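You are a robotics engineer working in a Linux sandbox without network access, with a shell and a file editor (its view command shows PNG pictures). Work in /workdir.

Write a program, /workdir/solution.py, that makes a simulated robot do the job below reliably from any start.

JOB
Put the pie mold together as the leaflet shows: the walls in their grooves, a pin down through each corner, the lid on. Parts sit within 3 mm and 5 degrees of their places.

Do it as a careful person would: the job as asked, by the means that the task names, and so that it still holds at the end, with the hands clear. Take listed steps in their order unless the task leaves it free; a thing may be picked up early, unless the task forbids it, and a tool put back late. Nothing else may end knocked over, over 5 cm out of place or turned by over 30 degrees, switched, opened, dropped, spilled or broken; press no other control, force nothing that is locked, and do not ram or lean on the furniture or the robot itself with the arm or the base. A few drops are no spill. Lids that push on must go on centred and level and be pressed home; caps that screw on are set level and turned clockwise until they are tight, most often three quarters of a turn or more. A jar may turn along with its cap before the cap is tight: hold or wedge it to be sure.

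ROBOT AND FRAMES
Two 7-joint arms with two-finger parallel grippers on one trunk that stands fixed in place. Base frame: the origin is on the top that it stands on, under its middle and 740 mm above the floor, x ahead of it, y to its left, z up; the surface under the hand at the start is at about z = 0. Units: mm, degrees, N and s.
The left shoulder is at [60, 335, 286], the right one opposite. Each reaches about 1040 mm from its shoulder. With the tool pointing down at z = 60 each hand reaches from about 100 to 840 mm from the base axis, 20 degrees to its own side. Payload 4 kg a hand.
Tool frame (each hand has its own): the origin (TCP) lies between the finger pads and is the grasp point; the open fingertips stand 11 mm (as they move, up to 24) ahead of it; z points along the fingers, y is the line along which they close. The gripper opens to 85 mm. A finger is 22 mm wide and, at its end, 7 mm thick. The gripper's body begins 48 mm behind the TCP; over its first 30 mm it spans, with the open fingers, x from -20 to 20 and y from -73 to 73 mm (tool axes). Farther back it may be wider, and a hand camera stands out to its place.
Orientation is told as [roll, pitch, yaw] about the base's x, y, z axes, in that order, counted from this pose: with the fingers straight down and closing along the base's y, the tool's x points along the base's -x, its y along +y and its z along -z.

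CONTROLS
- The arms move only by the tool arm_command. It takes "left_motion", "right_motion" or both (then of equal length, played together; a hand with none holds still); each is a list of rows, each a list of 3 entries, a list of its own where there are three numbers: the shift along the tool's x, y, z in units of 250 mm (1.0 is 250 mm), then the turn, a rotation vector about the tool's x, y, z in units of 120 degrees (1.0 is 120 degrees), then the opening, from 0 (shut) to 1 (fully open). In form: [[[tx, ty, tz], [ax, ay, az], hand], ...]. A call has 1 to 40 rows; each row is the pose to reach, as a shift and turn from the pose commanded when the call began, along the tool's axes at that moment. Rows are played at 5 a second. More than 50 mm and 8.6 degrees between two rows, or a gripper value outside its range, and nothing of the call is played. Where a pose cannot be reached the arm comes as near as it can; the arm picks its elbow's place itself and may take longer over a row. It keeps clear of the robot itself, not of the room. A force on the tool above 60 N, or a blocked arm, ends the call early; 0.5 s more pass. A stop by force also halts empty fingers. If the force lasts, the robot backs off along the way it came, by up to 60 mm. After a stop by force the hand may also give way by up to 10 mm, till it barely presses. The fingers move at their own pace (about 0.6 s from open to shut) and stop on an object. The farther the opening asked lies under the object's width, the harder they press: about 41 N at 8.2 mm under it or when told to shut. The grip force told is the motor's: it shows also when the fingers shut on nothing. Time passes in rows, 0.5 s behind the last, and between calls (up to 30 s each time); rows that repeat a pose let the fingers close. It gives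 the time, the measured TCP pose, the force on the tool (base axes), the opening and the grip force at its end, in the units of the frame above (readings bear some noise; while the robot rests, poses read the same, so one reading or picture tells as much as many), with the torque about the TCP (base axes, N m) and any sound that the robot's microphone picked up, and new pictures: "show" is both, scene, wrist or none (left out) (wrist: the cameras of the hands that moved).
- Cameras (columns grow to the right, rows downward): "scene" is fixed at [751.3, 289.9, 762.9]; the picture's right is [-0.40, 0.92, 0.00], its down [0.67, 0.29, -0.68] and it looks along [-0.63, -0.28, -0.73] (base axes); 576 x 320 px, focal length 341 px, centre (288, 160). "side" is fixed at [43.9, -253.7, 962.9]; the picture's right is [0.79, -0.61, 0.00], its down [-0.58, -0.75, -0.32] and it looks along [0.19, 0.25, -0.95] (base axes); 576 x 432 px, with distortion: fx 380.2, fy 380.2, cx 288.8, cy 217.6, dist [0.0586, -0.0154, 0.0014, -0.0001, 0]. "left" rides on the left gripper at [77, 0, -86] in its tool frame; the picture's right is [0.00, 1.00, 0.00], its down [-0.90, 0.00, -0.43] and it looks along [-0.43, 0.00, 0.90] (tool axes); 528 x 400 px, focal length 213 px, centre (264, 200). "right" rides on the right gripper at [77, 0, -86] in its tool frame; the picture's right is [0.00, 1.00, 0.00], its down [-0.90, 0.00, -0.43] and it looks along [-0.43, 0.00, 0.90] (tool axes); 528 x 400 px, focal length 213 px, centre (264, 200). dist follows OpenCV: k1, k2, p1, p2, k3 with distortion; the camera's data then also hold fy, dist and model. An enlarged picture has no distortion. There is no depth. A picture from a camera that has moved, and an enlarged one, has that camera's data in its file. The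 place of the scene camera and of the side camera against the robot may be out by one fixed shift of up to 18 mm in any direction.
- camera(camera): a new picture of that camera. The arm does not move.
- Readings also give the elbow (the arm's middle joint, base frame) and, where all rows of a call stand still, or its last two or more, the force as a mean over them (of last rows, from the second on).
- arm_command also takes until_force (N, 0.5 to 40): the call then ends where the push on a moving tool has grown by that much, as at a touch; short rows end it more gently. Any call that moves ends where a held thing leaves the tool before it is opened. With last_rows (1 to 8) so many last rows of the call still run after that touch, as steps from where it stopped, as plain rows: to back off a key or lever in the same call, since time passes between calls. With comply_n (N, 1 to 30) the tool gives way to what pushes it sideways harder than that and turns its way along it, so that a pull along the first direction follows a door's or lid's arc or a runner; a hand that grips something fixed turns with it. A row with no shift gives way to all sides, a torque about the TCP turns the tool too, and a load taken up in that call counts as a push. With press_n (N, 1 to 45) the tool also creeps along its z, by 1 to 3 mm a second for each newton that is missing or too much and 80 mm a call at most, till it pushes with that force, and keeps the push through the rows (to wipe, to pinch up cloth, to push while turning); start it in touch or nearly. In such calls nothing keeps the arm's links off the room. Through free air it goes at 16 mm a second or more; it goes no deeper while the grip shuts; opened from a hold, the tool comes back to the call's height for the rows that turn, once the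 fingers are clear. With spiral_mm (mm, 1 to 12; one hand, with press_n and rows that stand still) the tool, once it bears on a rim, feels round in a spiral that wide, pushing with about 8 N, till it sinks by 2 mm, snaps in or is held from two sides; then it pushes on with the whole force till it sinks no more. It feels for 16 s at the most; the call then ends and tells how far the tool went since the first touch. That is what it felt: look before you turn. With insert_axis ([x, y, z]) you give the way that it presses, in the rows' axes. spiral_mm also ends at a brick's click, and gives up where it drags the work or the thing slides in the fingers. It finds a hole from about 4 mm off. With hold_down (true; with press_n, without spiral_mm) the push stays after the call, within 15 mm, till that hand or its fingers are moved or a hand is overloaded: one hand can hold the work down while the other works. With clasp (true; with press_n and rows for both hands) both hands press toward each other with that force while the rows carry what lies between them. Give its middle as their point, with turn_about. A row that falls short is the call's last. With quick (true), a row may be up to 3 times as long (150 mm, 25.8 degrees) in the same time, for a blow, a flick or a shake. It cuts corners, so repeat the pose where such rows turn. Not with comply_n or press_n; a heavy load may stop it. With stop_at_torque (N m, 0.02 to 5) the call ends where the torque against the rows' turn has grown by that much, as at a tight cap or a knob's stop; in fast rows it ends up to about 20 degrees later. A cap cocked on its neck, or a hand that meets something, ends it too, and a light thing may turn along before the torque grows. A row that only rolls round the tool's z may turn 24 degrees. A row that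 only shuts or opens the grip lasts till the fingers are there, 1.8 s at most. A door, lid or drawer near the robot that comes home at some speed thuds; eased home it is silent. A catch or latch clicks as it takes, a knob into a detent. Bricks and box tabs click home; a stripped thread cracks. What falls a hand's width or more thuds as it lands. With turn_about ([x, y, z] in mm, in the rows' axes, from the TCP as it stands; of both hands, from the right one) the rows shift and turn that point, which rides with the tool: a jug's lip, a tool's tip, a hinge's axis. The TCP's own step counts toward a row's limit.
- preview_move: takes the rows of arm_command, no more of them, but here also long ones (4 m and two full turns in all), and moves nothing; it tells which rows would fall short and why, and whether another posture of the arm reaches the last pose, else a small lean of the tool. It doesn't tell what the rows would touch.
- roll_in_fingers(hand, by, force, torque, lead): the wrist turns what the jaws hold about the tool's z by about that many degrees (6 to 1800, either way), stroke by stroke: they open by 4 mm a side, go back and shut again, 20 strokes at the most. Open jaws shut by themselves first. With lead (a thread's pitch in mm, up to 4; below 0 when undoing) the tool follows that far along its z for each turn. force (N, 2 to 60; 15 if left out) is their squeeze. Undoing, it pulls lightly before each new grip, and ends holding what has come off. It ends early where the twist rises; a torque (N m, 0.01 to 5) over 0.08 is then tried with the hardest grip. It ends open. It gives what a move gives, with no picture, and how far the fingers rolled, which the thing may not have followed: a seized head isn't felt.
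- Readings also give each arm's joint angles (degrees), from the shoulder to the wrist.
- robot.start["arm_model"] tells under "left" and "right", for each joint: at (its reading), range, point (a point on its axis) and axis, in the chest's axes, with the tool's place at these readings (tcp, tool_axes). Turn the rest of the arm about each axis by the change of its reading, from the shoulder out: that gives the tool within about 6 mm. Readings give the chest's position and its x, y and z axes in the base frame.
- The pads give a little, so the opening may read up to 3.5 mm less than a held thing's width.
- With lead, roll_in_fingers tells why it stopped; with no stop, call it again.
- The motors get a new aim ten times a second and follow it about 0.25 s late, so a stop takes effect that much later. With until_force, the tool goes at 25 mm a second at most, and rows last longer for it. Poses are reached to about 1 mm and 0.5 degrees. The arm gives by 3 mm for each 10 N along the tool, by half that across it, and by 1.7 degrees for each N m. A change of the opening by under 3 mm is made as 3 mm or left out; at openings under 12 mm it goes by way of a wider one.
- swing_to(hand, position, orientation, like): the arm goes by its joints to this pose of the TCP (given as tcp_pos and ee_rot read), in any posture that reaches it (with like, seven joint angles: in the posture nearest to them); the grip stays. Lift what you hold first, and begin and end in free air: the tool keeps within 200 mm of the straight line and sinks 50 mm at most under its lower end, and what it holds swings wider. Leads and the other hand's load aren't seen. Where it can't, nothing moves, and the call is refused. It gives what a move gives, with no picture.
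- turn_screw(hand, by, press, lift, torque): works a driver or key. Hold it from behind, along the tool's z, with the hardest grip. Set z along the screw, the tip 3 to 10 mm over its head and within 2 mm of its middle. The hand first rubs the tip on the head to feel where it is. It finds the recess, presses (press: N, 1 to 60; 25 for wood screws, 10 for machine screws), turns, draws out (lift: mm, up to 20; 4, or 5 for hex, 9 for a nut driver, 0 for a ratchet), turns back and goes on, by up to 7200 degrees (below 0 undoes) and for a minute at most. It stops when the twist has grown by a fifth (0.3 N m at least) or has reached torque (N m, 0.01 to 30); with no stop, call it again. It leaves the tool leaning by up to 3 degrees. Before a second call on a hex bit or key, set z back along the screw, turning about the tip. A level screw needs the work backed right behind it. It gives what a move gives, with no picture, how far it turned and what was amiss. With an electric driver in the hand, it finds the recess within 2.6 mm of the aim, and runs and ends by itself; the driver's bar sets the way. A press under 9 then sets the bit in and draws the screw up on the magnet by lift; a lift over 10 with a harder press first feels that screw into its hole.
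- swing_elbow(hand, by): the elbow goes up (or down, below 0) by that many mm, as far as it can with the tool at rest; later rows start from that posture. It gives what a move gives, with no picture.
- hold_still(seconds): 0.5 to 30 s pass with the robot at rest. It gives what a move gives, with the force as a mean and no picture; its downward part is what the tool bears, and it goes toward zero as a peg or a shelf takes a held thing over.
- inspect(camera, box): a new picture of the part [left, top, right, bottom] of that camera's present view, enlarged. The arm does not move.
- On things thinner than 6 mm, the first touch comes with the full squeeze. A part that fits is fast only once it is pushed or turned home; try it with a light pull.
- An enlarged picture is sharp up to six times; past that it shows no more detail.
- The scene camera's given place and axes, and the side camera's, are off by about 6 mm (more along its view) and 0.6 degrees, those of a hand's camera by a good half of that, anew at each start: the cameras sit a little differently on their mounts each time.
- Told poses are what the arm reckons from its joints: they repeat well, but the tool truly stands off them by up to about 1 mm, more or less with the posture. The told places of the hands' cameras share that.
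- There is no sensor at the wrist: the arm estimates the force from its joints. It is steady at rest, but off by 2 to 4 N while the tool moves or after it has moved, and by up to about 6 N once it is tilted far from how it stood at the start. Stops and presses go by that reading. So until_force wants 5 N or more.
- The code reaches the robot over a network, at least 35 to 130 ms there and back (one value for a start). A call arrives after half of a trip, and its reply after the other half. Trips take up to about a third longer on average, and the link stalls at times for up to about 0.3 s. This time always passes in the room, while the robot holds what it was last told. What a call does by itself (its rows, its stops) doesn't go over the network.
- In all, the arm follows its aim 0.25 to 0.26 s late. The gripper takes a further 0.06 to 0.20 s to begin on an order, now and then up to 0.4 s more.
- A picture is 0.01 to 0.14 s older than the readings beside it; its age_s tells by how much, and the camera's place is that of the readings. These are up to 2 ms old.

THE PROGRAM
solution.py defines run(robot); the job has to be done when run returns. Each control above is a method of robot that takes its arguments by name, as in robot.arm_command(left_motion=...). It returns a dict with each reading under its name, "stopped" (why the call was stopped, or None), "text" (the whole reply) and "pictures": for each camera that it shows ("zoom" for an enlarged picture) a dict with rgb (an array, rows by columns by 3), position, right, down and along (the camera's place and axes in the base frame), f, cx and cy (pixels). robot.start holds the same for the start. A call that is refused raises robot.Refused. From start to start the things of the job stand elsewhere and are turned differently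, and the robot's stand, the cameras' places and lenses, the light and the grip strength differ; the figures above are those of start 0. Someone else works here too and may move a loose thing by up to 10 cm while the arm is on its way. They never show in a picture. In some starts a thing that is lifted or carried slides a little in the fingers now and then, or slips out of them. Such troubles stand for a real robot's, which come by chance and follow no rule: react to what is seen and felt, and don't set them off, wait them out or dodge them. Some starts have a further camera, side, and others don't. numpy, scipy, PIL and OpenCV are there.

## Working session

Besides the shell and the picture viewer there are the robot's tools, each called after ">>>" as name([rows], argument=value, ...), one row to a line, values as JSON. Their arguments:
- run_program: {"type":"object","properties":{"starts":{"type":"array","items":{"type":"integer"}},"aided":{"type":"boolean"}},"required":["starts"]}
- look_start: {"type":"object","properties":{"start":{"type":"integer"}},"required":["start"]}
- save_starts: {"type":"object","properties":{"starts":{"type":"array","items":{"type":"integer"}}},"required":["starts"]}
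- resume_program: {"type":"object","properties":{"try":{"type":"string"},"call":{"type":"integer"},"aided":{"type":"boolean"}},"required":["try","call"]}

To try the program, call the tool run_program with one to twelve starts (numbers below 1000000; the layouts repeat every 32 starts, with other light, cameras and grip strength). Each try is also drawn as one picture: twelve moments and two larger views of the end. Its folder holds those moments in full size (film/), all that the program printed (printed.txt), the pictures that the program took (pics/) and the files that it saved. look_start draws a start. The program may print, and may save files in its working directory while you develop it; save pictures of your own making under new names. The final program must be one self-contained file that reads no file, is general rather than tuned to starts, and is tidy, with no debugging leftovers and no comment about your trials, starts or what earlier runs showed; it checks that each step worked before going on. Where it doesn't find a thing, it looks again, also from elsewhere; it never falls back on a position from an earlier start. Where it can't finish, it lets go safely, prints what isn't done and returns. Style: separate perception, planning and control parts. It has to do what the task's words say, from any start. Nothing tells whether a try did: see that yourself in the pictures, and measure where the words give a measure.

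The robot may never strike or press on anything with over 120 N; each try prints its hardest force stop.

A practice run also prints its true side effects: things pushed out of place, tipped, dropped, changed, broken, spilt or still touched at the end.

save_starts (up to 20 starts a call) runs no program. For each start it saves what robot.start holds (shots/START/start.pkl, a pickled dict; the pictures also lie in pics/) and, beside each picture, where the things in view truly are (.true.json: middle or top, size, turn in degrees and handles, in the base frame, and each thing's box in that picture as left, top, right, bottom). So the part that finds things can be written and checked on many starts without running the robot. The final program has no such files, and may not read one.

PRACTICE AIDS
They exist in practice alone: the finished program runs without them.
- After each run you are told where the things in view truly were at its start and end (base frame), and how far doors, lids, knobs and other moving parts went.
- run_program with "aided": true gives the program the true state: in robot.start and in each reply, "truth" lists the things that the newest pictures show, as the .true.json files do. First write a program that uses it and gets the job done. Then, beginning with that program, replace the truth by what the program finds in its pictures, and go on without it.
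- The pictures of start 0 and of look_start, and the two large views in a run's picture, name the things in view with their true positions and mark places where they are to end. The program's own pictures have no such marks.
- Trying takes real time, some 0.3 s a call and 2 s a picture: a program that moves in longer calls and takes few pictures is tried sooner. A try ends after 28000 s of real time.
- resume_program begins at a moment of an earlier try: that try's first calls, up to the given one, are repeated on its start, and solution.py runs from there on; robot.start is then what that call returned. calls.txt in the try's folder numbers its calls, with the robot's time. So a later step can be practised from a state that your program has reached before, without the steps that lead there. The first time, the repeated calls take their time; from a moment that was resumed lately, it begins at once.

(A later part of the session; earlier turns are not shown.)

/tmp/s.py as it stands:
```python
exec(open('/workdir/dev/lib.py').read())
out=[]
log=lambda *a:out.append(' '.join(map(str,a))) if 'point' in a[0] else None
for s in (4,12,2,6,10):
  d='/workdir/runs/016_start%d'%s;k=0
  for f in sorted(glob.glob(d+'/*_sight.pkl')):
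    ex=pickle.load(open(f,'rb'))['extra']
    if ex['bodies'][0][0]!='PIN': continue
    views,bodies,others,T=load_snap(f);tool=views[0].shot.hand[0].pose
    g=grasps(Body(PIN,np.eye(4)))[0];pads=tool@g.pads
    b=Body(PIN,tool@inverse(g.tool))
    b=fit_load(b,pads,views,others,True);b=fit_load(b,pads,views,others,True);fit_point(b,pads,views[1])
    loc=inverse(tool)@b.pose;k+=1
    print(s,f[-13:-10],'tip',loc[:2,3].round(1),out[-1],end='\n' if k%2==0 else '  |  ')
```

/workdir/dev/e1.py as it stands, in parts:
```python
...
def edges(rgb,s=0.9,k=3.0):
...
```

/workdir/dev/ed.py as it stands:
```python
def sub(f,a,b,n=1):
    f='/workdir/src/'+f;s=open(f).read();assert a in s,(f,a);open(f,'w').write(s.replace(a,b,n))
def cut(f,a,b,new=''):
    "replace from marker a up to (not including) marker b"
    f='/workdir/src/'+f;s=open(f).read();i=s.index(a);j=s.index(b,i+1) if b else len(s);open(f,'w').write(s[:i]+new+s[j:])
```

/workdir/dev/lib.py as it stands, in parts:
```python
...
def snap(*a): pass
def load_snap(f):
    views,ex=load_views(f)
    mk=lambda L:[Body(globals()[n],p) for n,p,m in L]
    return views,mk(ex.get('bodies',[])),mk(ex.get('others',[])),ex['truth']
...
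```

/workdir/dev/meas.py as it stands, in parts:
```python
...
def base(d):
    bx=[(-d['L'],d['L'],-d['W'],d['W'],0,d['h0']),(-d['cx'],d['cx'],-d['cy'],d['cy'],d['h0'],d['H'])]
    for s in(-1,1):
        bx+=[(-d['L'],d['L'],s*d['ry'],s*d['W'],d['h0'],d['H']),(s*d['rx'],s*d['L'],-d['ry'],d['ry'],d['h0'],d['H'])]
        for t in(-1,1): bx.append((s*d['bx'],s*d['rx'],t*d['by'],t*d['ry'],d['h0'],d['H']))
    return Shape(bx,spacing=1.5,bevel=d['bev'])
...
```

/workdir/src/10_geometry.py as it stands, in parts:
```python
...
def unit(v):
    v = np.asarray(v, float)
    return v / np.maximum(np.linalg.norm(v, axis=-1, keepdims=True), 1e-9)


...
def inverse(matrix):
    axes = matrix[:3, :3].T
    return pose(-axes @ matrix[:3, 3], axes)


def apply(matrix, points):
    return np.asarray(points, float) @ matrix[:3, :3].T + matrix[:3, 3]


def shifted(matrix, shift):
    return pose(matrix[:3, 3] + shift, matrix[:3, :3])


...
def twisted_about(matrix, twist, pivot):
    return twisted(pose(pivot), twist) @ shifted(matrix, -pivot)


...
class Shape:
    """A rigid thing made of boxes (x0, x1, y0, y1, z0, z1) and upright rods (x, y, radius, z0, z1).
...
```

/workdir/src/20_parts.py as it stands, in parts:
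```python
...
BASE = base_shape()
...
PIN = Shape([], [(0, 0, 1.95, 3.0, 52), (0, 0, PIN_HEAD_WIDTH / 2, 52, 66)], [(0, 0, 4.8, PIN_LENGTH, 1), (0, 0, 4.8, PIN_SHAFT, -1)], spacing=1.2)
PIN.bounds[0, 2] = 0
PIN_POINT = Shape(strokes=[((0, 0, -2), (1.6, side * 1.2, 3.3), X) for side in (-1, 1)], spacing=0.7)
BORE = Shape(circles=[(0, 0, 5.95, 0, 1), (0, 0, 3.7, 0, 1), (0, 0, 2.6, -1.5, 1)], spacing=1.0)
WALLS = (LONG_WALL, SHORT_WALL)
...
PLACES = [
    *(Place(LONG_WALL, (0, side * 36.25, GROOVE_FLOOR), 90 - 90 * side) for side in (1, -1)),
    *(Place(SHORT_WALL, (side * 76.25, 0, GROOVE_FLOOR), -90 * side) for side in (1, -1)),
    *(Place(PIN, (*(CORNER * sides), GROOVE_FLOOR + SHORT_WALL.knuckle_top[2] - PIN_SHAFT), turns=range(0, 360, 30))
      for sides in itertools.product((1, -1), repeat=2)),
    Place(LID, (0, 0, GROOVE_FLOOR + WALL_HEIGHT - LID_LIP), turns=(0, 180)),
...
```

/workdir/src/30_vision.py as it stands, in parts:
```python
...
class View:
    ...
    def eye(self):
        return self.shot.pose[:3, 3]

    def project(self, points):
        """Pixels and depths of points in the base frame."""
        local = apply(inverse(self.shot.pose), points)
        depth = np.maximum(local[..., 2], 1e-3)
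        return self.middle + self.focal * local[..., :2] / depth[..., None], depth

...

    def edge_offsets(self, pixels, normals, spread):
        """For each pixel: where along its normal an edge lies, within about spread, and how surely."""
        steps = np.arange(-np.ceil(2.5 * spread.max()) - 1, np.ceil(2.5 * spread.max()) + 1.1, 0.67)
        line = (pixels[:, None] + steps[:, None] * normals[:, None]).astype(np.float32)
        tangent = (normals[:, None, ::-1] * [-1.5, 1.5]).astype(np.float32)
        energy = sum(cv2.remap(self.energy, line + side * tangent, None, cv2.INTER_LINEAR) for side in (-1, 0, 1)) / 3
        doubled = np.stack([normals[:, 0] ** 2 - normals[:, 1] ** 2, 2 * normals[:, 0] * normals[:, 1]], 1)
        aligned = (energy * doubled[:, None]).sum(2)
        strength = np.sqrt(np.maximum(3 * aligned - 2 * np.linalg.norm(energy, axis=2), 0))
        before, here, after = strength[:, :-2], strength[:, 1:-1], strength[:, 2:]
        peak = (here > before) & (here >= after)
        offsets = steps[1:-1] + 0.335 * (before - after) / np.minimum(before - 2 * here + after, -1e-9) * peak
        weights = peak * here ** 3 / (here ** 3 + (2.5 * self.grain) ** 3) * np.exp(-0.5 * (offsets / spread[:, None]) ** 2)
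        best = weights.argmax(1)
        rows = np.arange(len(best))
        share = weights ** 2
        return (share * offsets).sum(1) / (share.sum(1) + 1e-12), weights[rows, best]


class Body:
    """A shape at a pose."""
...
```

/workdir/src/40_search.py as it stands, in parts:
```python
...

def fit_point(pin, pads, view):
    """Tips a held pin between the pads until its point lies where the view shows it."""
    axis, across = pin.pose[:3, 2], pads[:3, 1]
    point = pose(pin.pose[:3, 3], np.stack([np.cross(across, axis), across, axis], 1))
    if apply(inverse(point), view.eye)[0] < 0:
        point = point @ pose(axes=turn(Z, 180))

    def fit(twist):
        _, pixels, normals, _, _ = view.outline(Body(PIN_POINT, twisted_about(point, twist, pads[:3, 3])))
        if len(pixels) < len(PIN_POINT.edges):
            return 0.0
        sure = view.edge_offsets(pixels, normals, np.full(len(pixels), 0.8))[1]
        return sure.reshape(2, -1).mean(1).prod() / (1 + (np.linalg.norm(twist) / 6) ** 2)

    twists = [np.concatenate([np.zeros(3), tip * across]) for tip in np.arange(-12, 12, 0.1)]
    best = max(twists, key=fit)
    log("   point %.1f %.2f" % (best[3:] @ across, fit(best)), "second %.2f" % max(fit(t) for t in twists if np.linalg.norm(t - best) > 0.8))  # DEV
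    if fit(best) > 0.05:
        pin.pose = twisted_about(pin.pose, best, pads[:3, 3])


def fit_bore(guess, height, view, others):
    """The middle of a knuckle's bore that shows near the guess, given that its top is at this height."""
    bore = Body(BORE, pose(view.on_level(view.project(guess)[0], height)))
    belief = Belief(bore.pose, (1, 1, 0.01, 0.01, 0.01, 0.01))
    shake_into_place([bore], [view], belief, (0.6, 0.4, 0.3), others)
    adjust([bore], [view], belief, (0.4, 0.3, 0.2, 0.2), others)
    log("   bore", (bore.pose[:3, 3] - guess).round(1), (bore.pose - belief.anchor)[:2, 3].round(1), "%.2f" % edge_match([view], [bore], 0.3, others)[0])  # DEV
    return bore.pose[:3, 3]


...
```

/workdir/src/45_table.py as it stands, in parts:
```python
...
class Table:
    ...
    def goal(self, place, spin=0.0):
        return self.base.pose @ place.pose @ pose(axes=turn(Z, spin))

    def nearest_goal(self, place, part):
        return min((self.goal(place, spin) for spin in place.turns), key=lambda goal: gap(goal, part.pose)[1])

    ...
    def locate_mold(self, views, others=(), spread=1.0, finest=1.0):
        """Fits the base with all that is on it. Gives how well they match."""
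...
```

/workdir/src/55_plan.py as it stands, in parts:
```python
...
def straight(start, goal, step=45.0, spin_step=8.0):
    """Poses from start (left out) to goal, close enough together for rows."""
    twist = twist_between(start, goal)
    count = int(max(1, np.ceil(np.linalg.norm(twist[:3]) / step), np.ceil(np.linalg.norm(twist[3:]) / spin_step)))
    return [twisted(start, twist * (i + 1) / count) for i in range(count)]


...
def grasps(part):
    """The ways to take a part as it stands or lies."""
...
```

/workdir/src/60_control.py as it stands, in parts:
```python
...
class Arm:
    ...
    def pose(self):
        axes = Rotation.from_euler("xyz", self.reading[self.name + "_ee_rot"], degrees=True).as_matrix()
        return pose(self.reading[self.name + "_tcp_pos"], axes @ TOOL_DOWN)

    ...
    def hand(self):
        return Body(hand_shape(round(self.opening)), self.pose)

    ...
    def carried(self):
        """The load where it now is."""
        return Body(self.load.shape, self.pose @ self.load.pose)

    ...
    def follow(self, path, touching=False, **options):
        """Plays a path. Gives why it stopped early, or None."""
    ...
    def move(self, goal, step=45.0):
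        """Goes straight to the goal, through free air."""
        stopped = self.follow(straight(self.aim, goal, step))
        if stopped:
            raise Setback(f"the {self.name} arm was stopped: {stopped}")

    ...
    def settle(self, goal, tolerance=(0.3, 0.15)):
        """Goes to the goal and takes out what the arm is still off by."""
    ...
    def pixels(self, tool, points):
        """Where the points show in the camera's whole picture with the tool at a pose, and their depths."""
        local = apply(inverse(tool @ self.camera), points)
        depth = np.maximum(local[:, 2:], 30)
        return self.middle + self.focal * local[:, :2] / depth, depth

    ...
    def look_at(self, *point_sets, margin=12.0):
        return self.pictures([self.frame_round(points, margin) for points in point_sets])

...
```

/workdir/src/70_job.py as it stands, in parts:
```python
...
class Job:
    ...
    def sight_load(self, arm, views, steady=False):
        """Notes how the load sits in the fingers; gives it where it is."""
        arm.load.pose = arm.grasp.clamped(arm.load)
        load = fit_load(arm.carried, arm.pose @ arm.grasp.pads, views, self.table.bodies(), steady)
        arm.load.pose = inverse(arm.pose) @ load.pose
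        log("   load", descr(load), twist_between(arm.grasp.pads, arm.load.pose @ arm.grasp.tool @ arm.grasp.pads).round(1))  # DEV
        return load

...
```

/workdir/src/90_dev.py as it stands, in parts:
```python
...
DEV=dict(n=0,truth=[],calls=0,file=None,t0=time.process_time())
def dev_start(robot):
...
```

View /workdir/dev/m.png

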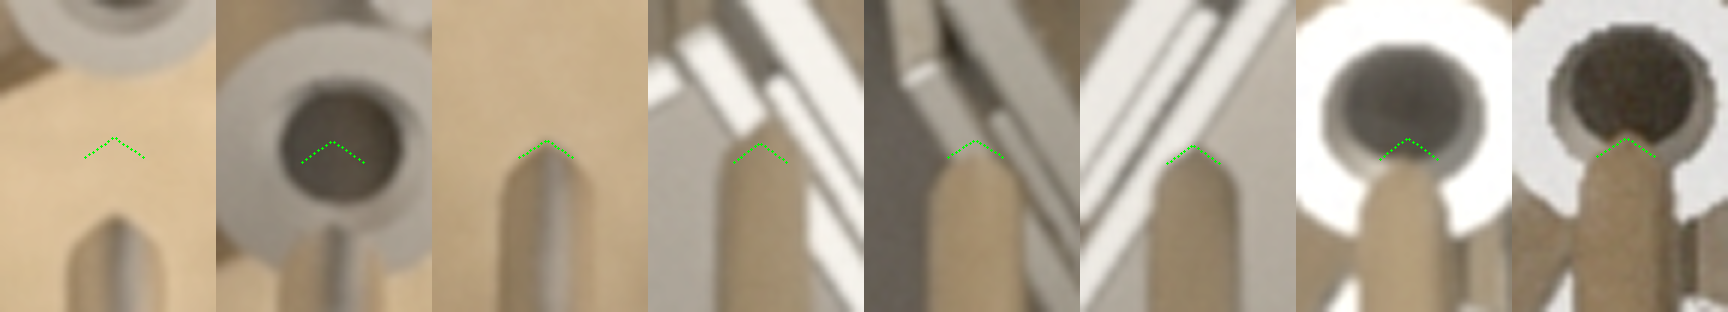

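```bash
cd /workdir && cat > /tmp/e.py <<'EOF'
exec(open('/workdir/dev/ed.py').read())
sub('20_parts.py','''PIN_POINT = Shape(strokes=[((0, 0, -2), (1.6, side * 1.2, 3.3), X) for side in (-1, 1)], spacing=0.7)
''','''POINT_OUTLINE = np.array([(0, 0, -2), (0.7, 0.75, 1.2), (1.3, 1.45, 4.4), (0.6, 1.9, 4.6), (0, 2, 5), (0, 2, 12)])
PIN_POINT = Shape(strokes=[(a * [1, side, 1], b * [1, side, 1], X) for side in (-1, 1) for a, b in zip(POINT_OUTLINE, POINT_OUTLINE[1:])], spacing=0.8)
''')
cut('40_search.py','def fit_point(','def fit_bore(','''def fit_point(pin, pads, view):
    """Tips a held pin between the pads until its point lies where the view shows it."""
    axis, across = pin.pose[:3, 2], pads[:3, 1]
    across = across * np.sign(np.cross(across, axis) @ (view.eye - pin.centre))
    toward = np.cross(across, axis)
    point = pose(pin.pose[:3, 3], np.stack([toward, across, axis], 1))
    points, along = apply(point, PIN_POINT.edges[:, :3]), PIN_POINT.edges[:, 3:6] @ point[:3, :3].T
    normals = unit(view.project(points + 0.1 * along)[0] - view.project(points)[0])[:, ::-1] * [-1, 1]
    twists = np.array([[0, 0, 0, *(tip * across + lean * toward)] for tip in np.arange(-10, 10, 0.1) for lean in np.arange(-1, 1.05, 0.1)])
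    moved = (points - pads[:3, 3]) @ Rotation.from_rotvec(twists[:, 3:], degrees=True).as_matrix().transpose(0, 2, 1) + pads[:3, 3]
    strength = view.edge_strength(view.project(moved)[0], normals)
    sure = strength / (strength + 8 * view.grain)
    flanks = [(PIN_POINT.edges[:, 2] < 4.9) & (side * PIN_POINT.edges[:, 1] > 0) for side in (-1, 1)]
    fits = np.prod([sure[:, chosen].mean(1) for chosen in (*flanks, PIN_POINT.edges[:, 2] > 4.9)], 0) ** (1 / 3)
    fits /= 1 + (np.linalg.norm(twists, axis=1) / 12) ** 2
    best = twists[fits.argmax()]
    log("   point %.1f %.1f %.2f" % (best[3:] @ across, best[3:] @ toward, fits.max()), "second %.2f" % fits[np.abs((twists - best)[:, 3:] @ across) > 1].max())  # DEV
    if fits.max() > 0.2:
        pin.pose = twisted_about(pin.pose, best, pads[:3, 3])


''')
sub('30_vision.py','''    def edge_offsets(self''','''    def edge_strength(self, pixels, normals):
        """How strong an edge runs through each pixel across its normal."""
        energy = cv2.remap(self.energy, pixels.astype(np.float32), None, cv2.INTER_LINEAR)
        doubled = np.stack([normals[..., 0] ** 2 - normals[..., 1] ** 2, 2 * normals[..., 0] * normals[..., 1]], -1)
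        return np.sqrt(np.maximum((energy * doubled).sum(-1), 0))

    def edge_offsets(self''')
EOF
cat dev/ed.py; python /tmp/e.py && python /tmp/s.py
```

```text
def sub(f,a,b,n=1):
    f='/workdir/src/'+f;s=open(f).read();assert a in s,(f,a);open(f,'w').write(s.replace(a,b,n))
def cut(f,a,b,new=''):
    "replace from marker a up to (not including) marker b"
    f='/workdir/src/'+f;s=open(f).read();i=s.index(a);j=s.index(b,i+1) if b else len(s);open(f,'w').write(s[:i]+new+s[j:])
4 034 tip [-1.1  0.2]    point -0.1 0.1 0.50 second 0.37  |  4 035 tip [4.8 0.3]    point -5.8 -0.2 0.33 second 0.31
12 035 tip [0.5 0.7]    point 0.7 -0.0 0.61 second 0.36  |  12 036 tip [0.4 0.7]    point 0.8 -0.1 0.61 second 0.36
12 037 tip [-0.9 -0.2]    point 2.2 0.1 0.60 second 0.32  |  12 038 tip [-1.  -0.2]    point 2.3 -0.0 0.54 second 0.50
12 039 tip [-1.7 -0.1]    point 3.0 -0.0 0.60 second 0.32  |  12 040 tip [4.8 0.3]    point -3.2 -0.3 0.54 second 0.42
2 035 tip [1.9 1.1]    point -1.5 -0.4 0.64 second 0.46  |  2 036 tip [1.2 0.6]    point -0.9 -0.2 0.52 second 0.40
2 040 tip [-1.2 -0.6]    point 0.8 0.1 0.59 second 0.49  |  2 041 tip [-1.7 -1. ]    point 1.2 0.7 0.40 second 0.39
2 045 tip [2.1 0.3]    point -1.8 -0.1 0.70 second 0.59  |  2 046 tip [1.9 0.1]    point -1.6 0.1 0.71 second 0.55
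2 047 tip [1.9 0.1]    point -1.6 -0.0 0.74 second 0.58  |  2 048 tip [1.5 0. ]    point -1.2 0.1 0.74 second 0.55
2 049 tip [1.8 0.1]    point -1.5 -0.0 0.73 second 0.61  |  2 050 tip [1.7 0.1]    point -1.4 -0.0 0.75 second 0.58
2 053 tip [ 4.3 -0.1]    point 0.1 -0.0 0.47 second 0.37  |  2 054 tip [4. 0.]    point 0.2 -0.2 0.55 second 0.46
2 058 tip [-0.3  0.8]    point -0.2 -0.1 0.69 second 0.56  |  2 059 tip [-0.5  0.7]    point -0.1 -0.2 0.73 second 0.58
2 060 tip [-1.  0.]    point 0.2 -0.1 0.72 second 0.56  |  2 061 tip [-2.5 -0.7]    point 1.7 0.6 0.54 second 0.51
2 062 tip [-1.1 -0.3]    point 0.3 -0.0 0.70 second 0.57  |  2 063 tip [-1.3 -0.2]    point 0.4 -0.1 0.74 second 0.57
2 066 tip [-2.7  0.2]    point 1.5 -0.2 0.56 second 0.47  |  2 067 tip [-2.   0.1]    point 2.1 -0.0 0.53 second 0.44
2 077 tip [ 0.4 -0.2]    point 0.1 0.1 0.73 second 0.54  |  2 078 tip [ 0.3 -0.2]    point 0.2 -0.0 0.76 second 0.63
2 079 tip [ 0.3 -0.2]    point 0.2 0.1 0.73 second 0.56  |  2 080 tip [ 0.2 -0.2]    point 0.3 0.1 0.76 second 0.60
2 081 tip [ 0.2 -0.1]    point 0.3 0.1 0.71 second 0.58  |  2 082 tip [-0.3 -0. ]    point 0.8 -0.1 0.76 second 0.61
2 086 tip [-1.2  0.3]    point 0.6 -0.2 0.67 second 0.49  |  2 087 tip [4.7 0.3]    point -5.3 -0.2 0.44 second 0.41
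6 038 tip [-0.4 -0.1]    point -0.0 -0.0 0.65 second 0.49  |  6 039 tip [-0.9 -0. ]    point 0.3 -0.1 0.56 second 0.42
6 043 tip [ 0.4 -0.7]    point -0.0 0.1 0.70 second 0.58  |  6 044 tip [ 0.2 -0.5]    point 0.1 -0.1 0.76 second 0.56
6 048 tip [ 1.  -0.2]    point -0.9 -0.0 0.42 second 0.34  |  6 049 tip [ 0.8 -0.2]    point -0.7 -0.0 0.41 second 0.34
6 053 tip [0.4 0.9]    point 0.3 -0.1 0.72 second 0.49  |  6 054 tip [0.4 0.7]    point 0.3 -0.0 0.76 second 0.45
10 038 tip [-1.3 -0.1]    point 0.8 0.1 0.61 second 0.40  |  10 039 tip [-1.7 -0.1]    point 1.0 0.1 0.52 second 0.31
10 043 tip [-0.4  0.9]    point 0.2 -0.2 0.49 second 0.38  |  10 044 tip [4.7 1. ]    point -4.8 -0.4 0.43 second 0.36
10 048 tip [-1.   0.4]    point -0.0 -0.0 0.68 second 0.43  |  10 049 tip [-1.4  0.4]    point 0.4 -0.1 0.54 second 0.44
10 053 tip [-0.8  0.7]    point 0.8 -0.1 0.69 second 0.47  |  10 054 tip [-0.9  0.6]    point 0.9 -0.2 0.76 second 0.51
```

```bash
cd /workdir && dev/L 4 385 470; sed -n 405,425p runs/016_start4/calls.txt | cut -c1-150; tail -2 runs/016_start4/calls.txt | cut -c1-150; tail -1 runs/016_start4/log.txt; cat dev/build.py
```

```text
389 refresh pin 0.62 [276.7 -79.8 40.8] yaw=0.0 lean=1.2 <[0.7 -0.8 -1.2] 0 t2>
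393 hover pin 0.83 [275.9 -79.3 40.3] yaw=-0.5 lean=1.9 <[-0.1 -0.3 -1.7] 0 t2>
393 final pin 0.89 [276.2 -80. 41.2] yaw=-0.0 lean=2.0 <[0.2 -1. -0.8] 0 t2>
396 feel False [0.1 -0. -0.7] [1.4 0.1 -0.4]
398 grip left 13.6 [1.1 -0.1 -0.3]
404 load pin 0.58 [277.6 -3.9 138.4] yaw=7.5 lean=2.1 <[-0.4 0.1 -0.6] 0 t1> [-1.4 0.2 0.1 -0.1 -1.5 -0.]
404 mold 0.69 base 0.00 [267.4 90.2 4.1] yaw=67.7 lean=0.5 <[0.4 -0.8 0.1] -0 t0> rel [2.04 0.98 84.91 1.77 -0.06 -60.23]
409 feel False [0.7 -0.2 -0.8] [1.8 -0.4 -0.7]
412 load pin 0.58 [278. -5.3 114.7] yaw=7.8 lean=1.0 <[-1. 0.7 -1.3] 0 t1> [-1.7 0.1 0.5 0. -1.8 -0.]
412 mold 0.69 base 0.00 [267.4 90.3 3.4] yaw=67.6 lean=0.4 <[0.4 -0.7 -0.6] -0 t0> rel [0.14 -0.8 61.75 0.65 0.08 -59.85]
419 feel False [-1.6 1.4 -0.4] [-0.2 0.4 0.5]
419 left -3.9
432 misfit long 0.11 [306.6 77.9 33.1] yaw=-111.3 lean=2.4 <[-5.4 7.9 -6.9] 3 t14> [2. -0.4 0.1]
432 misfit long 0.60 [229.9 106. 35.3] yaw=68.2 lean=1.4 <[-0.1 -1. -1.7] 0 t0> [0.9 0.2 0.6]
432 misfit short 0.54 [298.8 165.9 37.9] yaw=-22.1 lean=3.3 <[0.8 -0.1 -1.1] 1 t4> [0.2 3.5 0.5]
432 misfit short 0.21 [240.2 19.6 31.3] yaw=157.9 lean=1.3 <[-1.8 10.6 -11.7] -0 t16> [3.8 -5.5 0.2]
432 misfit pin 0.36 [276.7 -0.9 62.2] yaw=8.1 lean=3.4 <[-6.3 12.1 8.2] 0 t34> [3. 7.7 0.4]
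432 fit long 0.11 [306.6 77.9 33.1] yaw=-111.3 lean=2.4 <[-5.4 7.9 -6.9] 3 t14> left 1.4
441 refresh long 0.36 [293.4 82.3 37.9] yaw=65.8 lean=26.9 <[-18.6 12.3 -2.1] 180 t14>
441 SETBACK a long wall cannot be taken
405 531.8 s arm_command
406 532.5 s arm_command
407 533.3 s arm_command
408 534.0 s arm_command
409 535.8 s arm_command
410 536.9 s hold_still
411 536.9 s inspect
412 537.0 s inspect
413 539.9 s arm_command
414 540.7 s arm_command
415 541.5 s arm_command
416 542.2 s arm_command
417 545.0 s arm_command
418 547.6 s arm_command
419 552.4 s arm_command
420 554.1 s arm_command
421 555.5 s arm_command
422 556.2 s arm_command
423 558.3 s arm_command
424 558.4 s preview_move
425 562.0 s arm_command
659 902.5 s inspect
660 926.7 s arm_command
 659 224 SETBACK no long wall is in reach
import sys,glob
final=len(sys.argv)>1 and sys.argv[1]=='final'
files=[f for f in sorted(glob.glob('/workdir/src/*.py')) if not(final and 'dev' in f)]+([] if final else sys.argv[1:])
parts=[open(f).read().strip('\n') for f in files]
text='\n\n\n'.join(parts)+'\n'
if final: text=''.join(l for l in text.splitlines(True) if not l.rstrip().endswith('# DEV'))
open('/workdir/solution.py','w').write(text)
compile(text,'solution.py','exec');print(len(text.splitlines()),'lines')
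```

```bash
cd /workdir && cat > /tmp/mk.py <<'EOF'
exec(open('/workdir/dev/lib.py').read())
views,bodies,others,T=load_snap('/workdir/runs/016_start4/034_sight.pkl')
tool=views[0].shot.hand[0].pose
cam=inverse(tool)@views[0].shot.pose
src='''
def run(robot):
    dev_start(robot)
    job=Job(robot);t=job.table;arm=job.arms[1];job.arms[0].parked=True
    arm.camera=np.array(%r);arm.grip=0
    t.base=Body(BASE,np.array(%r))
    for p in PLACES[:4]: t.placed[p]=Body(p.shape,t.goal(p))
    arm.grasp=grasps(Body(PIN,np.eye(4)))[0];arm.load=Body(PIN,inverse(arm.grasp.tool))
    start=arm.pose
    place=min(PLACES[4:8],key=lambda p:np.linalg.norm(t.goal(p)[:2,3]-start[:2,3]))
    arm.move(shifted(start,38*Z))
    for k in range(2):
        v=arm.look_at(arm.carried.corners,arm.carried.pose[None,:3,3])
        load=job.sight_load(arm,v,True)
        fit_point(load,arm.pose@arm.grasp.pads,v[1]);arm.load.pose=inverse(arm.pose)@load.pose
        log('load',arm.load.pose[:3,3]);snap('point',v,[load],[])
    hole=t.goal(place)[:3,3]*[1,1,0]+70*Z
    axes=t.nearest_goal(place,arm.carried)[:3,:3]
    def tool(h,off=np.zeros(3)): return pose(hole+h*Z+off,axes)@inverse(arm.load.pose)
    def look():
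        nonlocal hole
        v=arm.look_at(np.vstack([arm.carried.corners,t.base.corners]),hole[None])
        t.locate_mold(v,[arm.carried],0.4,0.6)
        new=fit_bore(hole,70,v[1],[arm.carried]);snap('bore',v,[arm.carried,Body(BORE,pose(new))],[])
        log('  tilts',[(o['name'][:5],o['tilt']) for o in DEV['truth'] if 'wall' in o['name']])
        hole=new
    arm.settle(tool(25));look()
    arm.settle(tool(12));look()
    ax=arm.pose[:3,:3]
    for dx,dy in ((0,5),(0,4),(0,-4),(0,3.3),(0,-3.3),(0,2.7),(0,-2.7),(0,2),(0,-2),(0,1.4),(0,-1.4),(3.3,0),(-3.3,0),(2.7,0),(-2.7,0),(2,0),(-2,0),(1.4,0),(-1.4,0),(0,0)):
        off=ax@[dx,dy,0]*[1,1,0]
        arm.settle(tool(5,off),(0.2,0.15))
        f0=arm.force
        s=arm.follow(straight(arm.aim,tool(-10,off),0.7),touching=True,until_force=6)
        log('OFF',dx,dy,bool(s),(arm.carried.pose[:3,3]-hole)@ax*[1,1,-1],(arm.force-f0)@ax)
        arm.move(tool(12,off))
        arm.settle(tool(12));look()
'''%(cam.tolist(),bodies[1].pose.tolist())
open('/workdir/dev/x_cap.py','w').write(src)
EOF
python /tmp/mk.py && python dev/build.py dev/x_cap.py
```

```text
2064 lines
```

>>> resume_program(try="016_start4", call=412, aided=true)

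```text
start 4: the program ran to its end; ended at 820 s after 283 calls; force stops 0; side effects: mold pin is still touched; picture: runs/020_start4/film.png
truly, at the start (base frame, mm): pie mold base middle [267.0, 91.0, 4.0], turned -112.0 degrees; long mold wall middle [265.0, 333.0, 41.0], turned -3.0 degrees; short mold wall middle [127.0, -229.0, 33.0], turned 142.0 degrees; long mold wall middle [268.0, 398.0, 41.0], turned -3.0 degrees; short mold wall middle [347.0, -280.0, 33.0], turned 178.0 degrees; corner pin middle [193.0, 273.0, 42.0], turned -93.0 degrees; corner pin middle [257.0, 270.0, 42.0], turned -93.0 degrees; corner pin middle [211.0, -79.0, 42.0], turned -90.0 degrees; corner pin middle [276.0, -79.0, 42.0], turned -90.0 degrees; pie mold lid middle [357.0, -155.0, 24.0], turned -90.0 degrees; leaflet middle [531.0, -6.0, 133.0], turned -87.0 degrees; mold parts board middle [295.0, -150.0, 17.0], turned -90.0 degrees; mold parts board middle [265.0, 339.0, 17.0], turned -93.0 degrees; sweet bun middle [857.0, 109.0, 286.0]; sweet bun middle [872.0, -17.0, 284.0]; chocolate cookie middle [844.0, 129.0, 119.0], turned -96.0 degrees
truly, at the end (base frame, mm): pie mold base middle [267.0, 91.0, 4.0], turned -112.0 degrees; long mold wall middle [305.0, 76.0, 37.0], turned 68.0 degrees; short mold wall middle [237.0, 16.0, 37.0], turned -22.0 degrees; long mold wall middle [230.0, 107.0, 37.0], turned -112.0 degrees; short mold wall middle [298.0, 166.0, 37.0], turned 158.0 degrees; corner pin middle [193.0, 273.0, 42.0], turned -93.0 degrees; corner pin middle [257.0, 270.0, 42.0], turned -93.0 degrees; corner pin middle [211.0, -79.0, 42.0], turned -90.0 degrees; corner pin middle [278.0, -5.0, 117.0], turned -83.0 degrees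; pie mold lid middle [357.0, -155.0, 24.0], turned -90.0 degrees; mold parts board middle [295.0, -150.0, 17.0], turned -90.0 degrees; leaflet middle [531.0, -6.0, 133.0], turned -87.0 degrees; mold parts board middle [265.0, 339.0, 17.0], turned -93.0 degrees
```

```bash
cd /workdir && grep -vE "snap|load held|stopped" runs/020_start4/log.txt | sed -E 's/ +/ /g; s/\[ /[/g' | cut -c1-150 | sed -E "s/\('(long |short)', //g; s/\),?//g"
```

```text
 4 0 load pin 0.61 [278.1 -6.4 152.7] yaw=127.9 lean=0.9 <[0.1 -0.4 -1.3] 0 t1> [-1.2 0.2 -0. -0.1 -0. -0. ]
 4 0 point -0.2 -0.0 0.51 second 0.30
 4 0 load [-0.95 0.22 75.9 ]
 7 1 load pin 0.64 [278.2 -6.5 152.7] yaw=127.9 lean=1.0 <[0.2 -0.5 -1.3] 0 t1> [-1.2 0.2 -0. -0. 0.2 -0. ]
 7 1 point -0.1 -0.0 0.50 second 0.30
 7 1 load [-0.85 0.2 75.9 ]
 14 1 bore [0.8 -0.4 -0. ] [0.8 -0.4] 0.65
 14 1 tilts [0 0 0 0]
 21 2 bore [0.2 0.1 0. ] [0.2 0.1] 0.69
 21 2 tilts [0 0 0 0]
 26 2 OFF 0 5 True [1.6 5.14 -1.68] [0.76 2.11 -0.81]
 34 3 bore [0.1 0.4 0. ] [0.1 0.4] 0.69
 34 3 tilts [0 0 0 0]
 39 3 OFF 0 4 True [1.33 3.89 -1.88] [-0.98 -0.38 -0.89]
 47 4 bore [-0. 0.1 -0. ] [-0. 0.1] 0.70
 47 4 tilts [0 0 0 0]
 52 4 OFF 0 -4 True [1.4 -4.43 -1.78] [-0.02 0. -2.2 ]
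 60 4 bore [-0.2 0.1 0. ] [-0.2 0.1] 0.69
 60 4 tilts [0 0 0 0]
 65 4 OFF 0 3.3 False [-0.8 2.76 -9.98] [-0. -0.64 0.9 ]
 73 5 bore [-0.9 -1. -0. ] [-0.9 -1. ] 0.68
 73 5 tilts [0 0 0 0]
 78 5 OFF 0 -3.3 True [0.8 -3.41 -1.48] [-1.1 -1.22 -1.79]
 86 6 bore [-0.1 -0.1 0. ] [-0.1 -0.1] 0.70
 86 6 tilts [0 0 0 0]
 91 6 OFF 0 2.7 False [0.23 2.52 -9.37] [0.3 1.25 -0.4 ]
 99 7 bore [0.1 0.3 0. ] [0.1 0.3] 0.70
 99 7 tilts [0 0 0 0]
 104 7 OFF 0 -2.7 False [0. -2.74 -10.49] [0.5 -0.49 -1.21]
 112 7 bore [1.4 0.5 -0. ] [1.4 0.5] 0.70
 112 8 tilts [0 0 0 0]
 117 8 OFF 0 2 False [0.4 2.05 -9.38] [0.47 -0.13 -0.91]
 125 8 bore [-0.4 0. 0. ] [-0.4 0. ] 0.69
 125 8 tilts [0 0 0 0]
 130 8 OFF 0 -2 False [-0.47 -1.79 -10.28] [-0.05 0.22 -0.9 ]
 138 9 bore [0.2 0.3 -0. ] [0.2 0.3] 0.70
 138 9 tilts [0 0 0 0]
 143 9 OFF 0 1.4 False [-0.14 2.34 -9.78] [-1.76 0.29 -1.48]
 151 10 bore [-0.7 -0.7 -0. ] [-0.7 -0.7] 0.67
 151 10 tilts [0 0 0 0]
 156 10 OFF 0 -1.4 False [0.01 -0.73 -9.28] [-0.02 -0.14 -0.1 ]
 164 10 bore [0.4 0. -0. ] [0.4 0. ] 0.67
 164 10 tilts [0 0 0 0]
 169 10 OFF 3.3 0 True [3.12 0.09 -2.15] [0.05 0.42 -0.5 ]
 177 11 bore [-0.6 0.3 0. ] [-0.6 0.3] 0.65
 177 11 tilts [0 0 0 0]
 182 11 OFF -3.3 0 False [-3.12 -0.63 -9.72] [-0.4 0.83 -0.2 ]
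 190 12 bore [0. 0.4 -0. ] [0. 0.4] 0.66
 190 12 tilts [0 0 0 0]
 195 12 OFF 2.7 0 True [3.81 0.54 -2.06] [0.07 -0.44 -2. ]
 203 12 bore [0. 0.4 0. ] [0. 0.4] 0.68
 203 12 tilts [0 0 0 0]
 208 12 OFF -2.7 0 False [-3.11 -0.01 -9.21] [1.55 -1.34 0.38]
 216 13 bore [0.3 -0.2 -0. ] [0.3 -0.2] 0.68
 216 13 tilts [0 0 0 0]
 221 13 OFF 2 0 True [4.17 0.92 -1.85] [-0.16 0.52 -0.8 ]
 229 14 bore [-0.2 0.1 0. ] [-0.2 0.1] 0.66
 229 14 tilts [0 0 0 0]
 234 14 OFF -2 0 False [-1.47 -0.36 -10.5 ] [-1.31 -0.9 1.61]
 242 15 bore [0.3 -0.1 -0. ] [0.3 -0.1] 0.67
 242 15 tilts [0 0 0 0]
 247 15 OFF 1.4 0 True [2.69 0.65 -1.86] [0.11 -0.66 -2.1 ]
 255 15 bore [-0.2 -0.1 0. ] [-0.2 -0.1] 0.66
 255 15 tilts [0 0 0 0]
 260 15 OFF -1.4 0 False [-1.41 0.52 -10.41] [-0.17 1.02 -1. ]
 268 16 bore [0.2 -0.2 -0. ] [0.2 -0.2] 0.65
 268 16 tilts [0 0 0 0]
 273 16 OFF 0 0 False [-0.61 0.67 -10.18] [-0.47 -0.37 0.1 ]
 281 17 bore [0.7 -0.1 -0. ] [0.7 -0.1] 0.65
 281 17 tilts [0 0 0 0]
```

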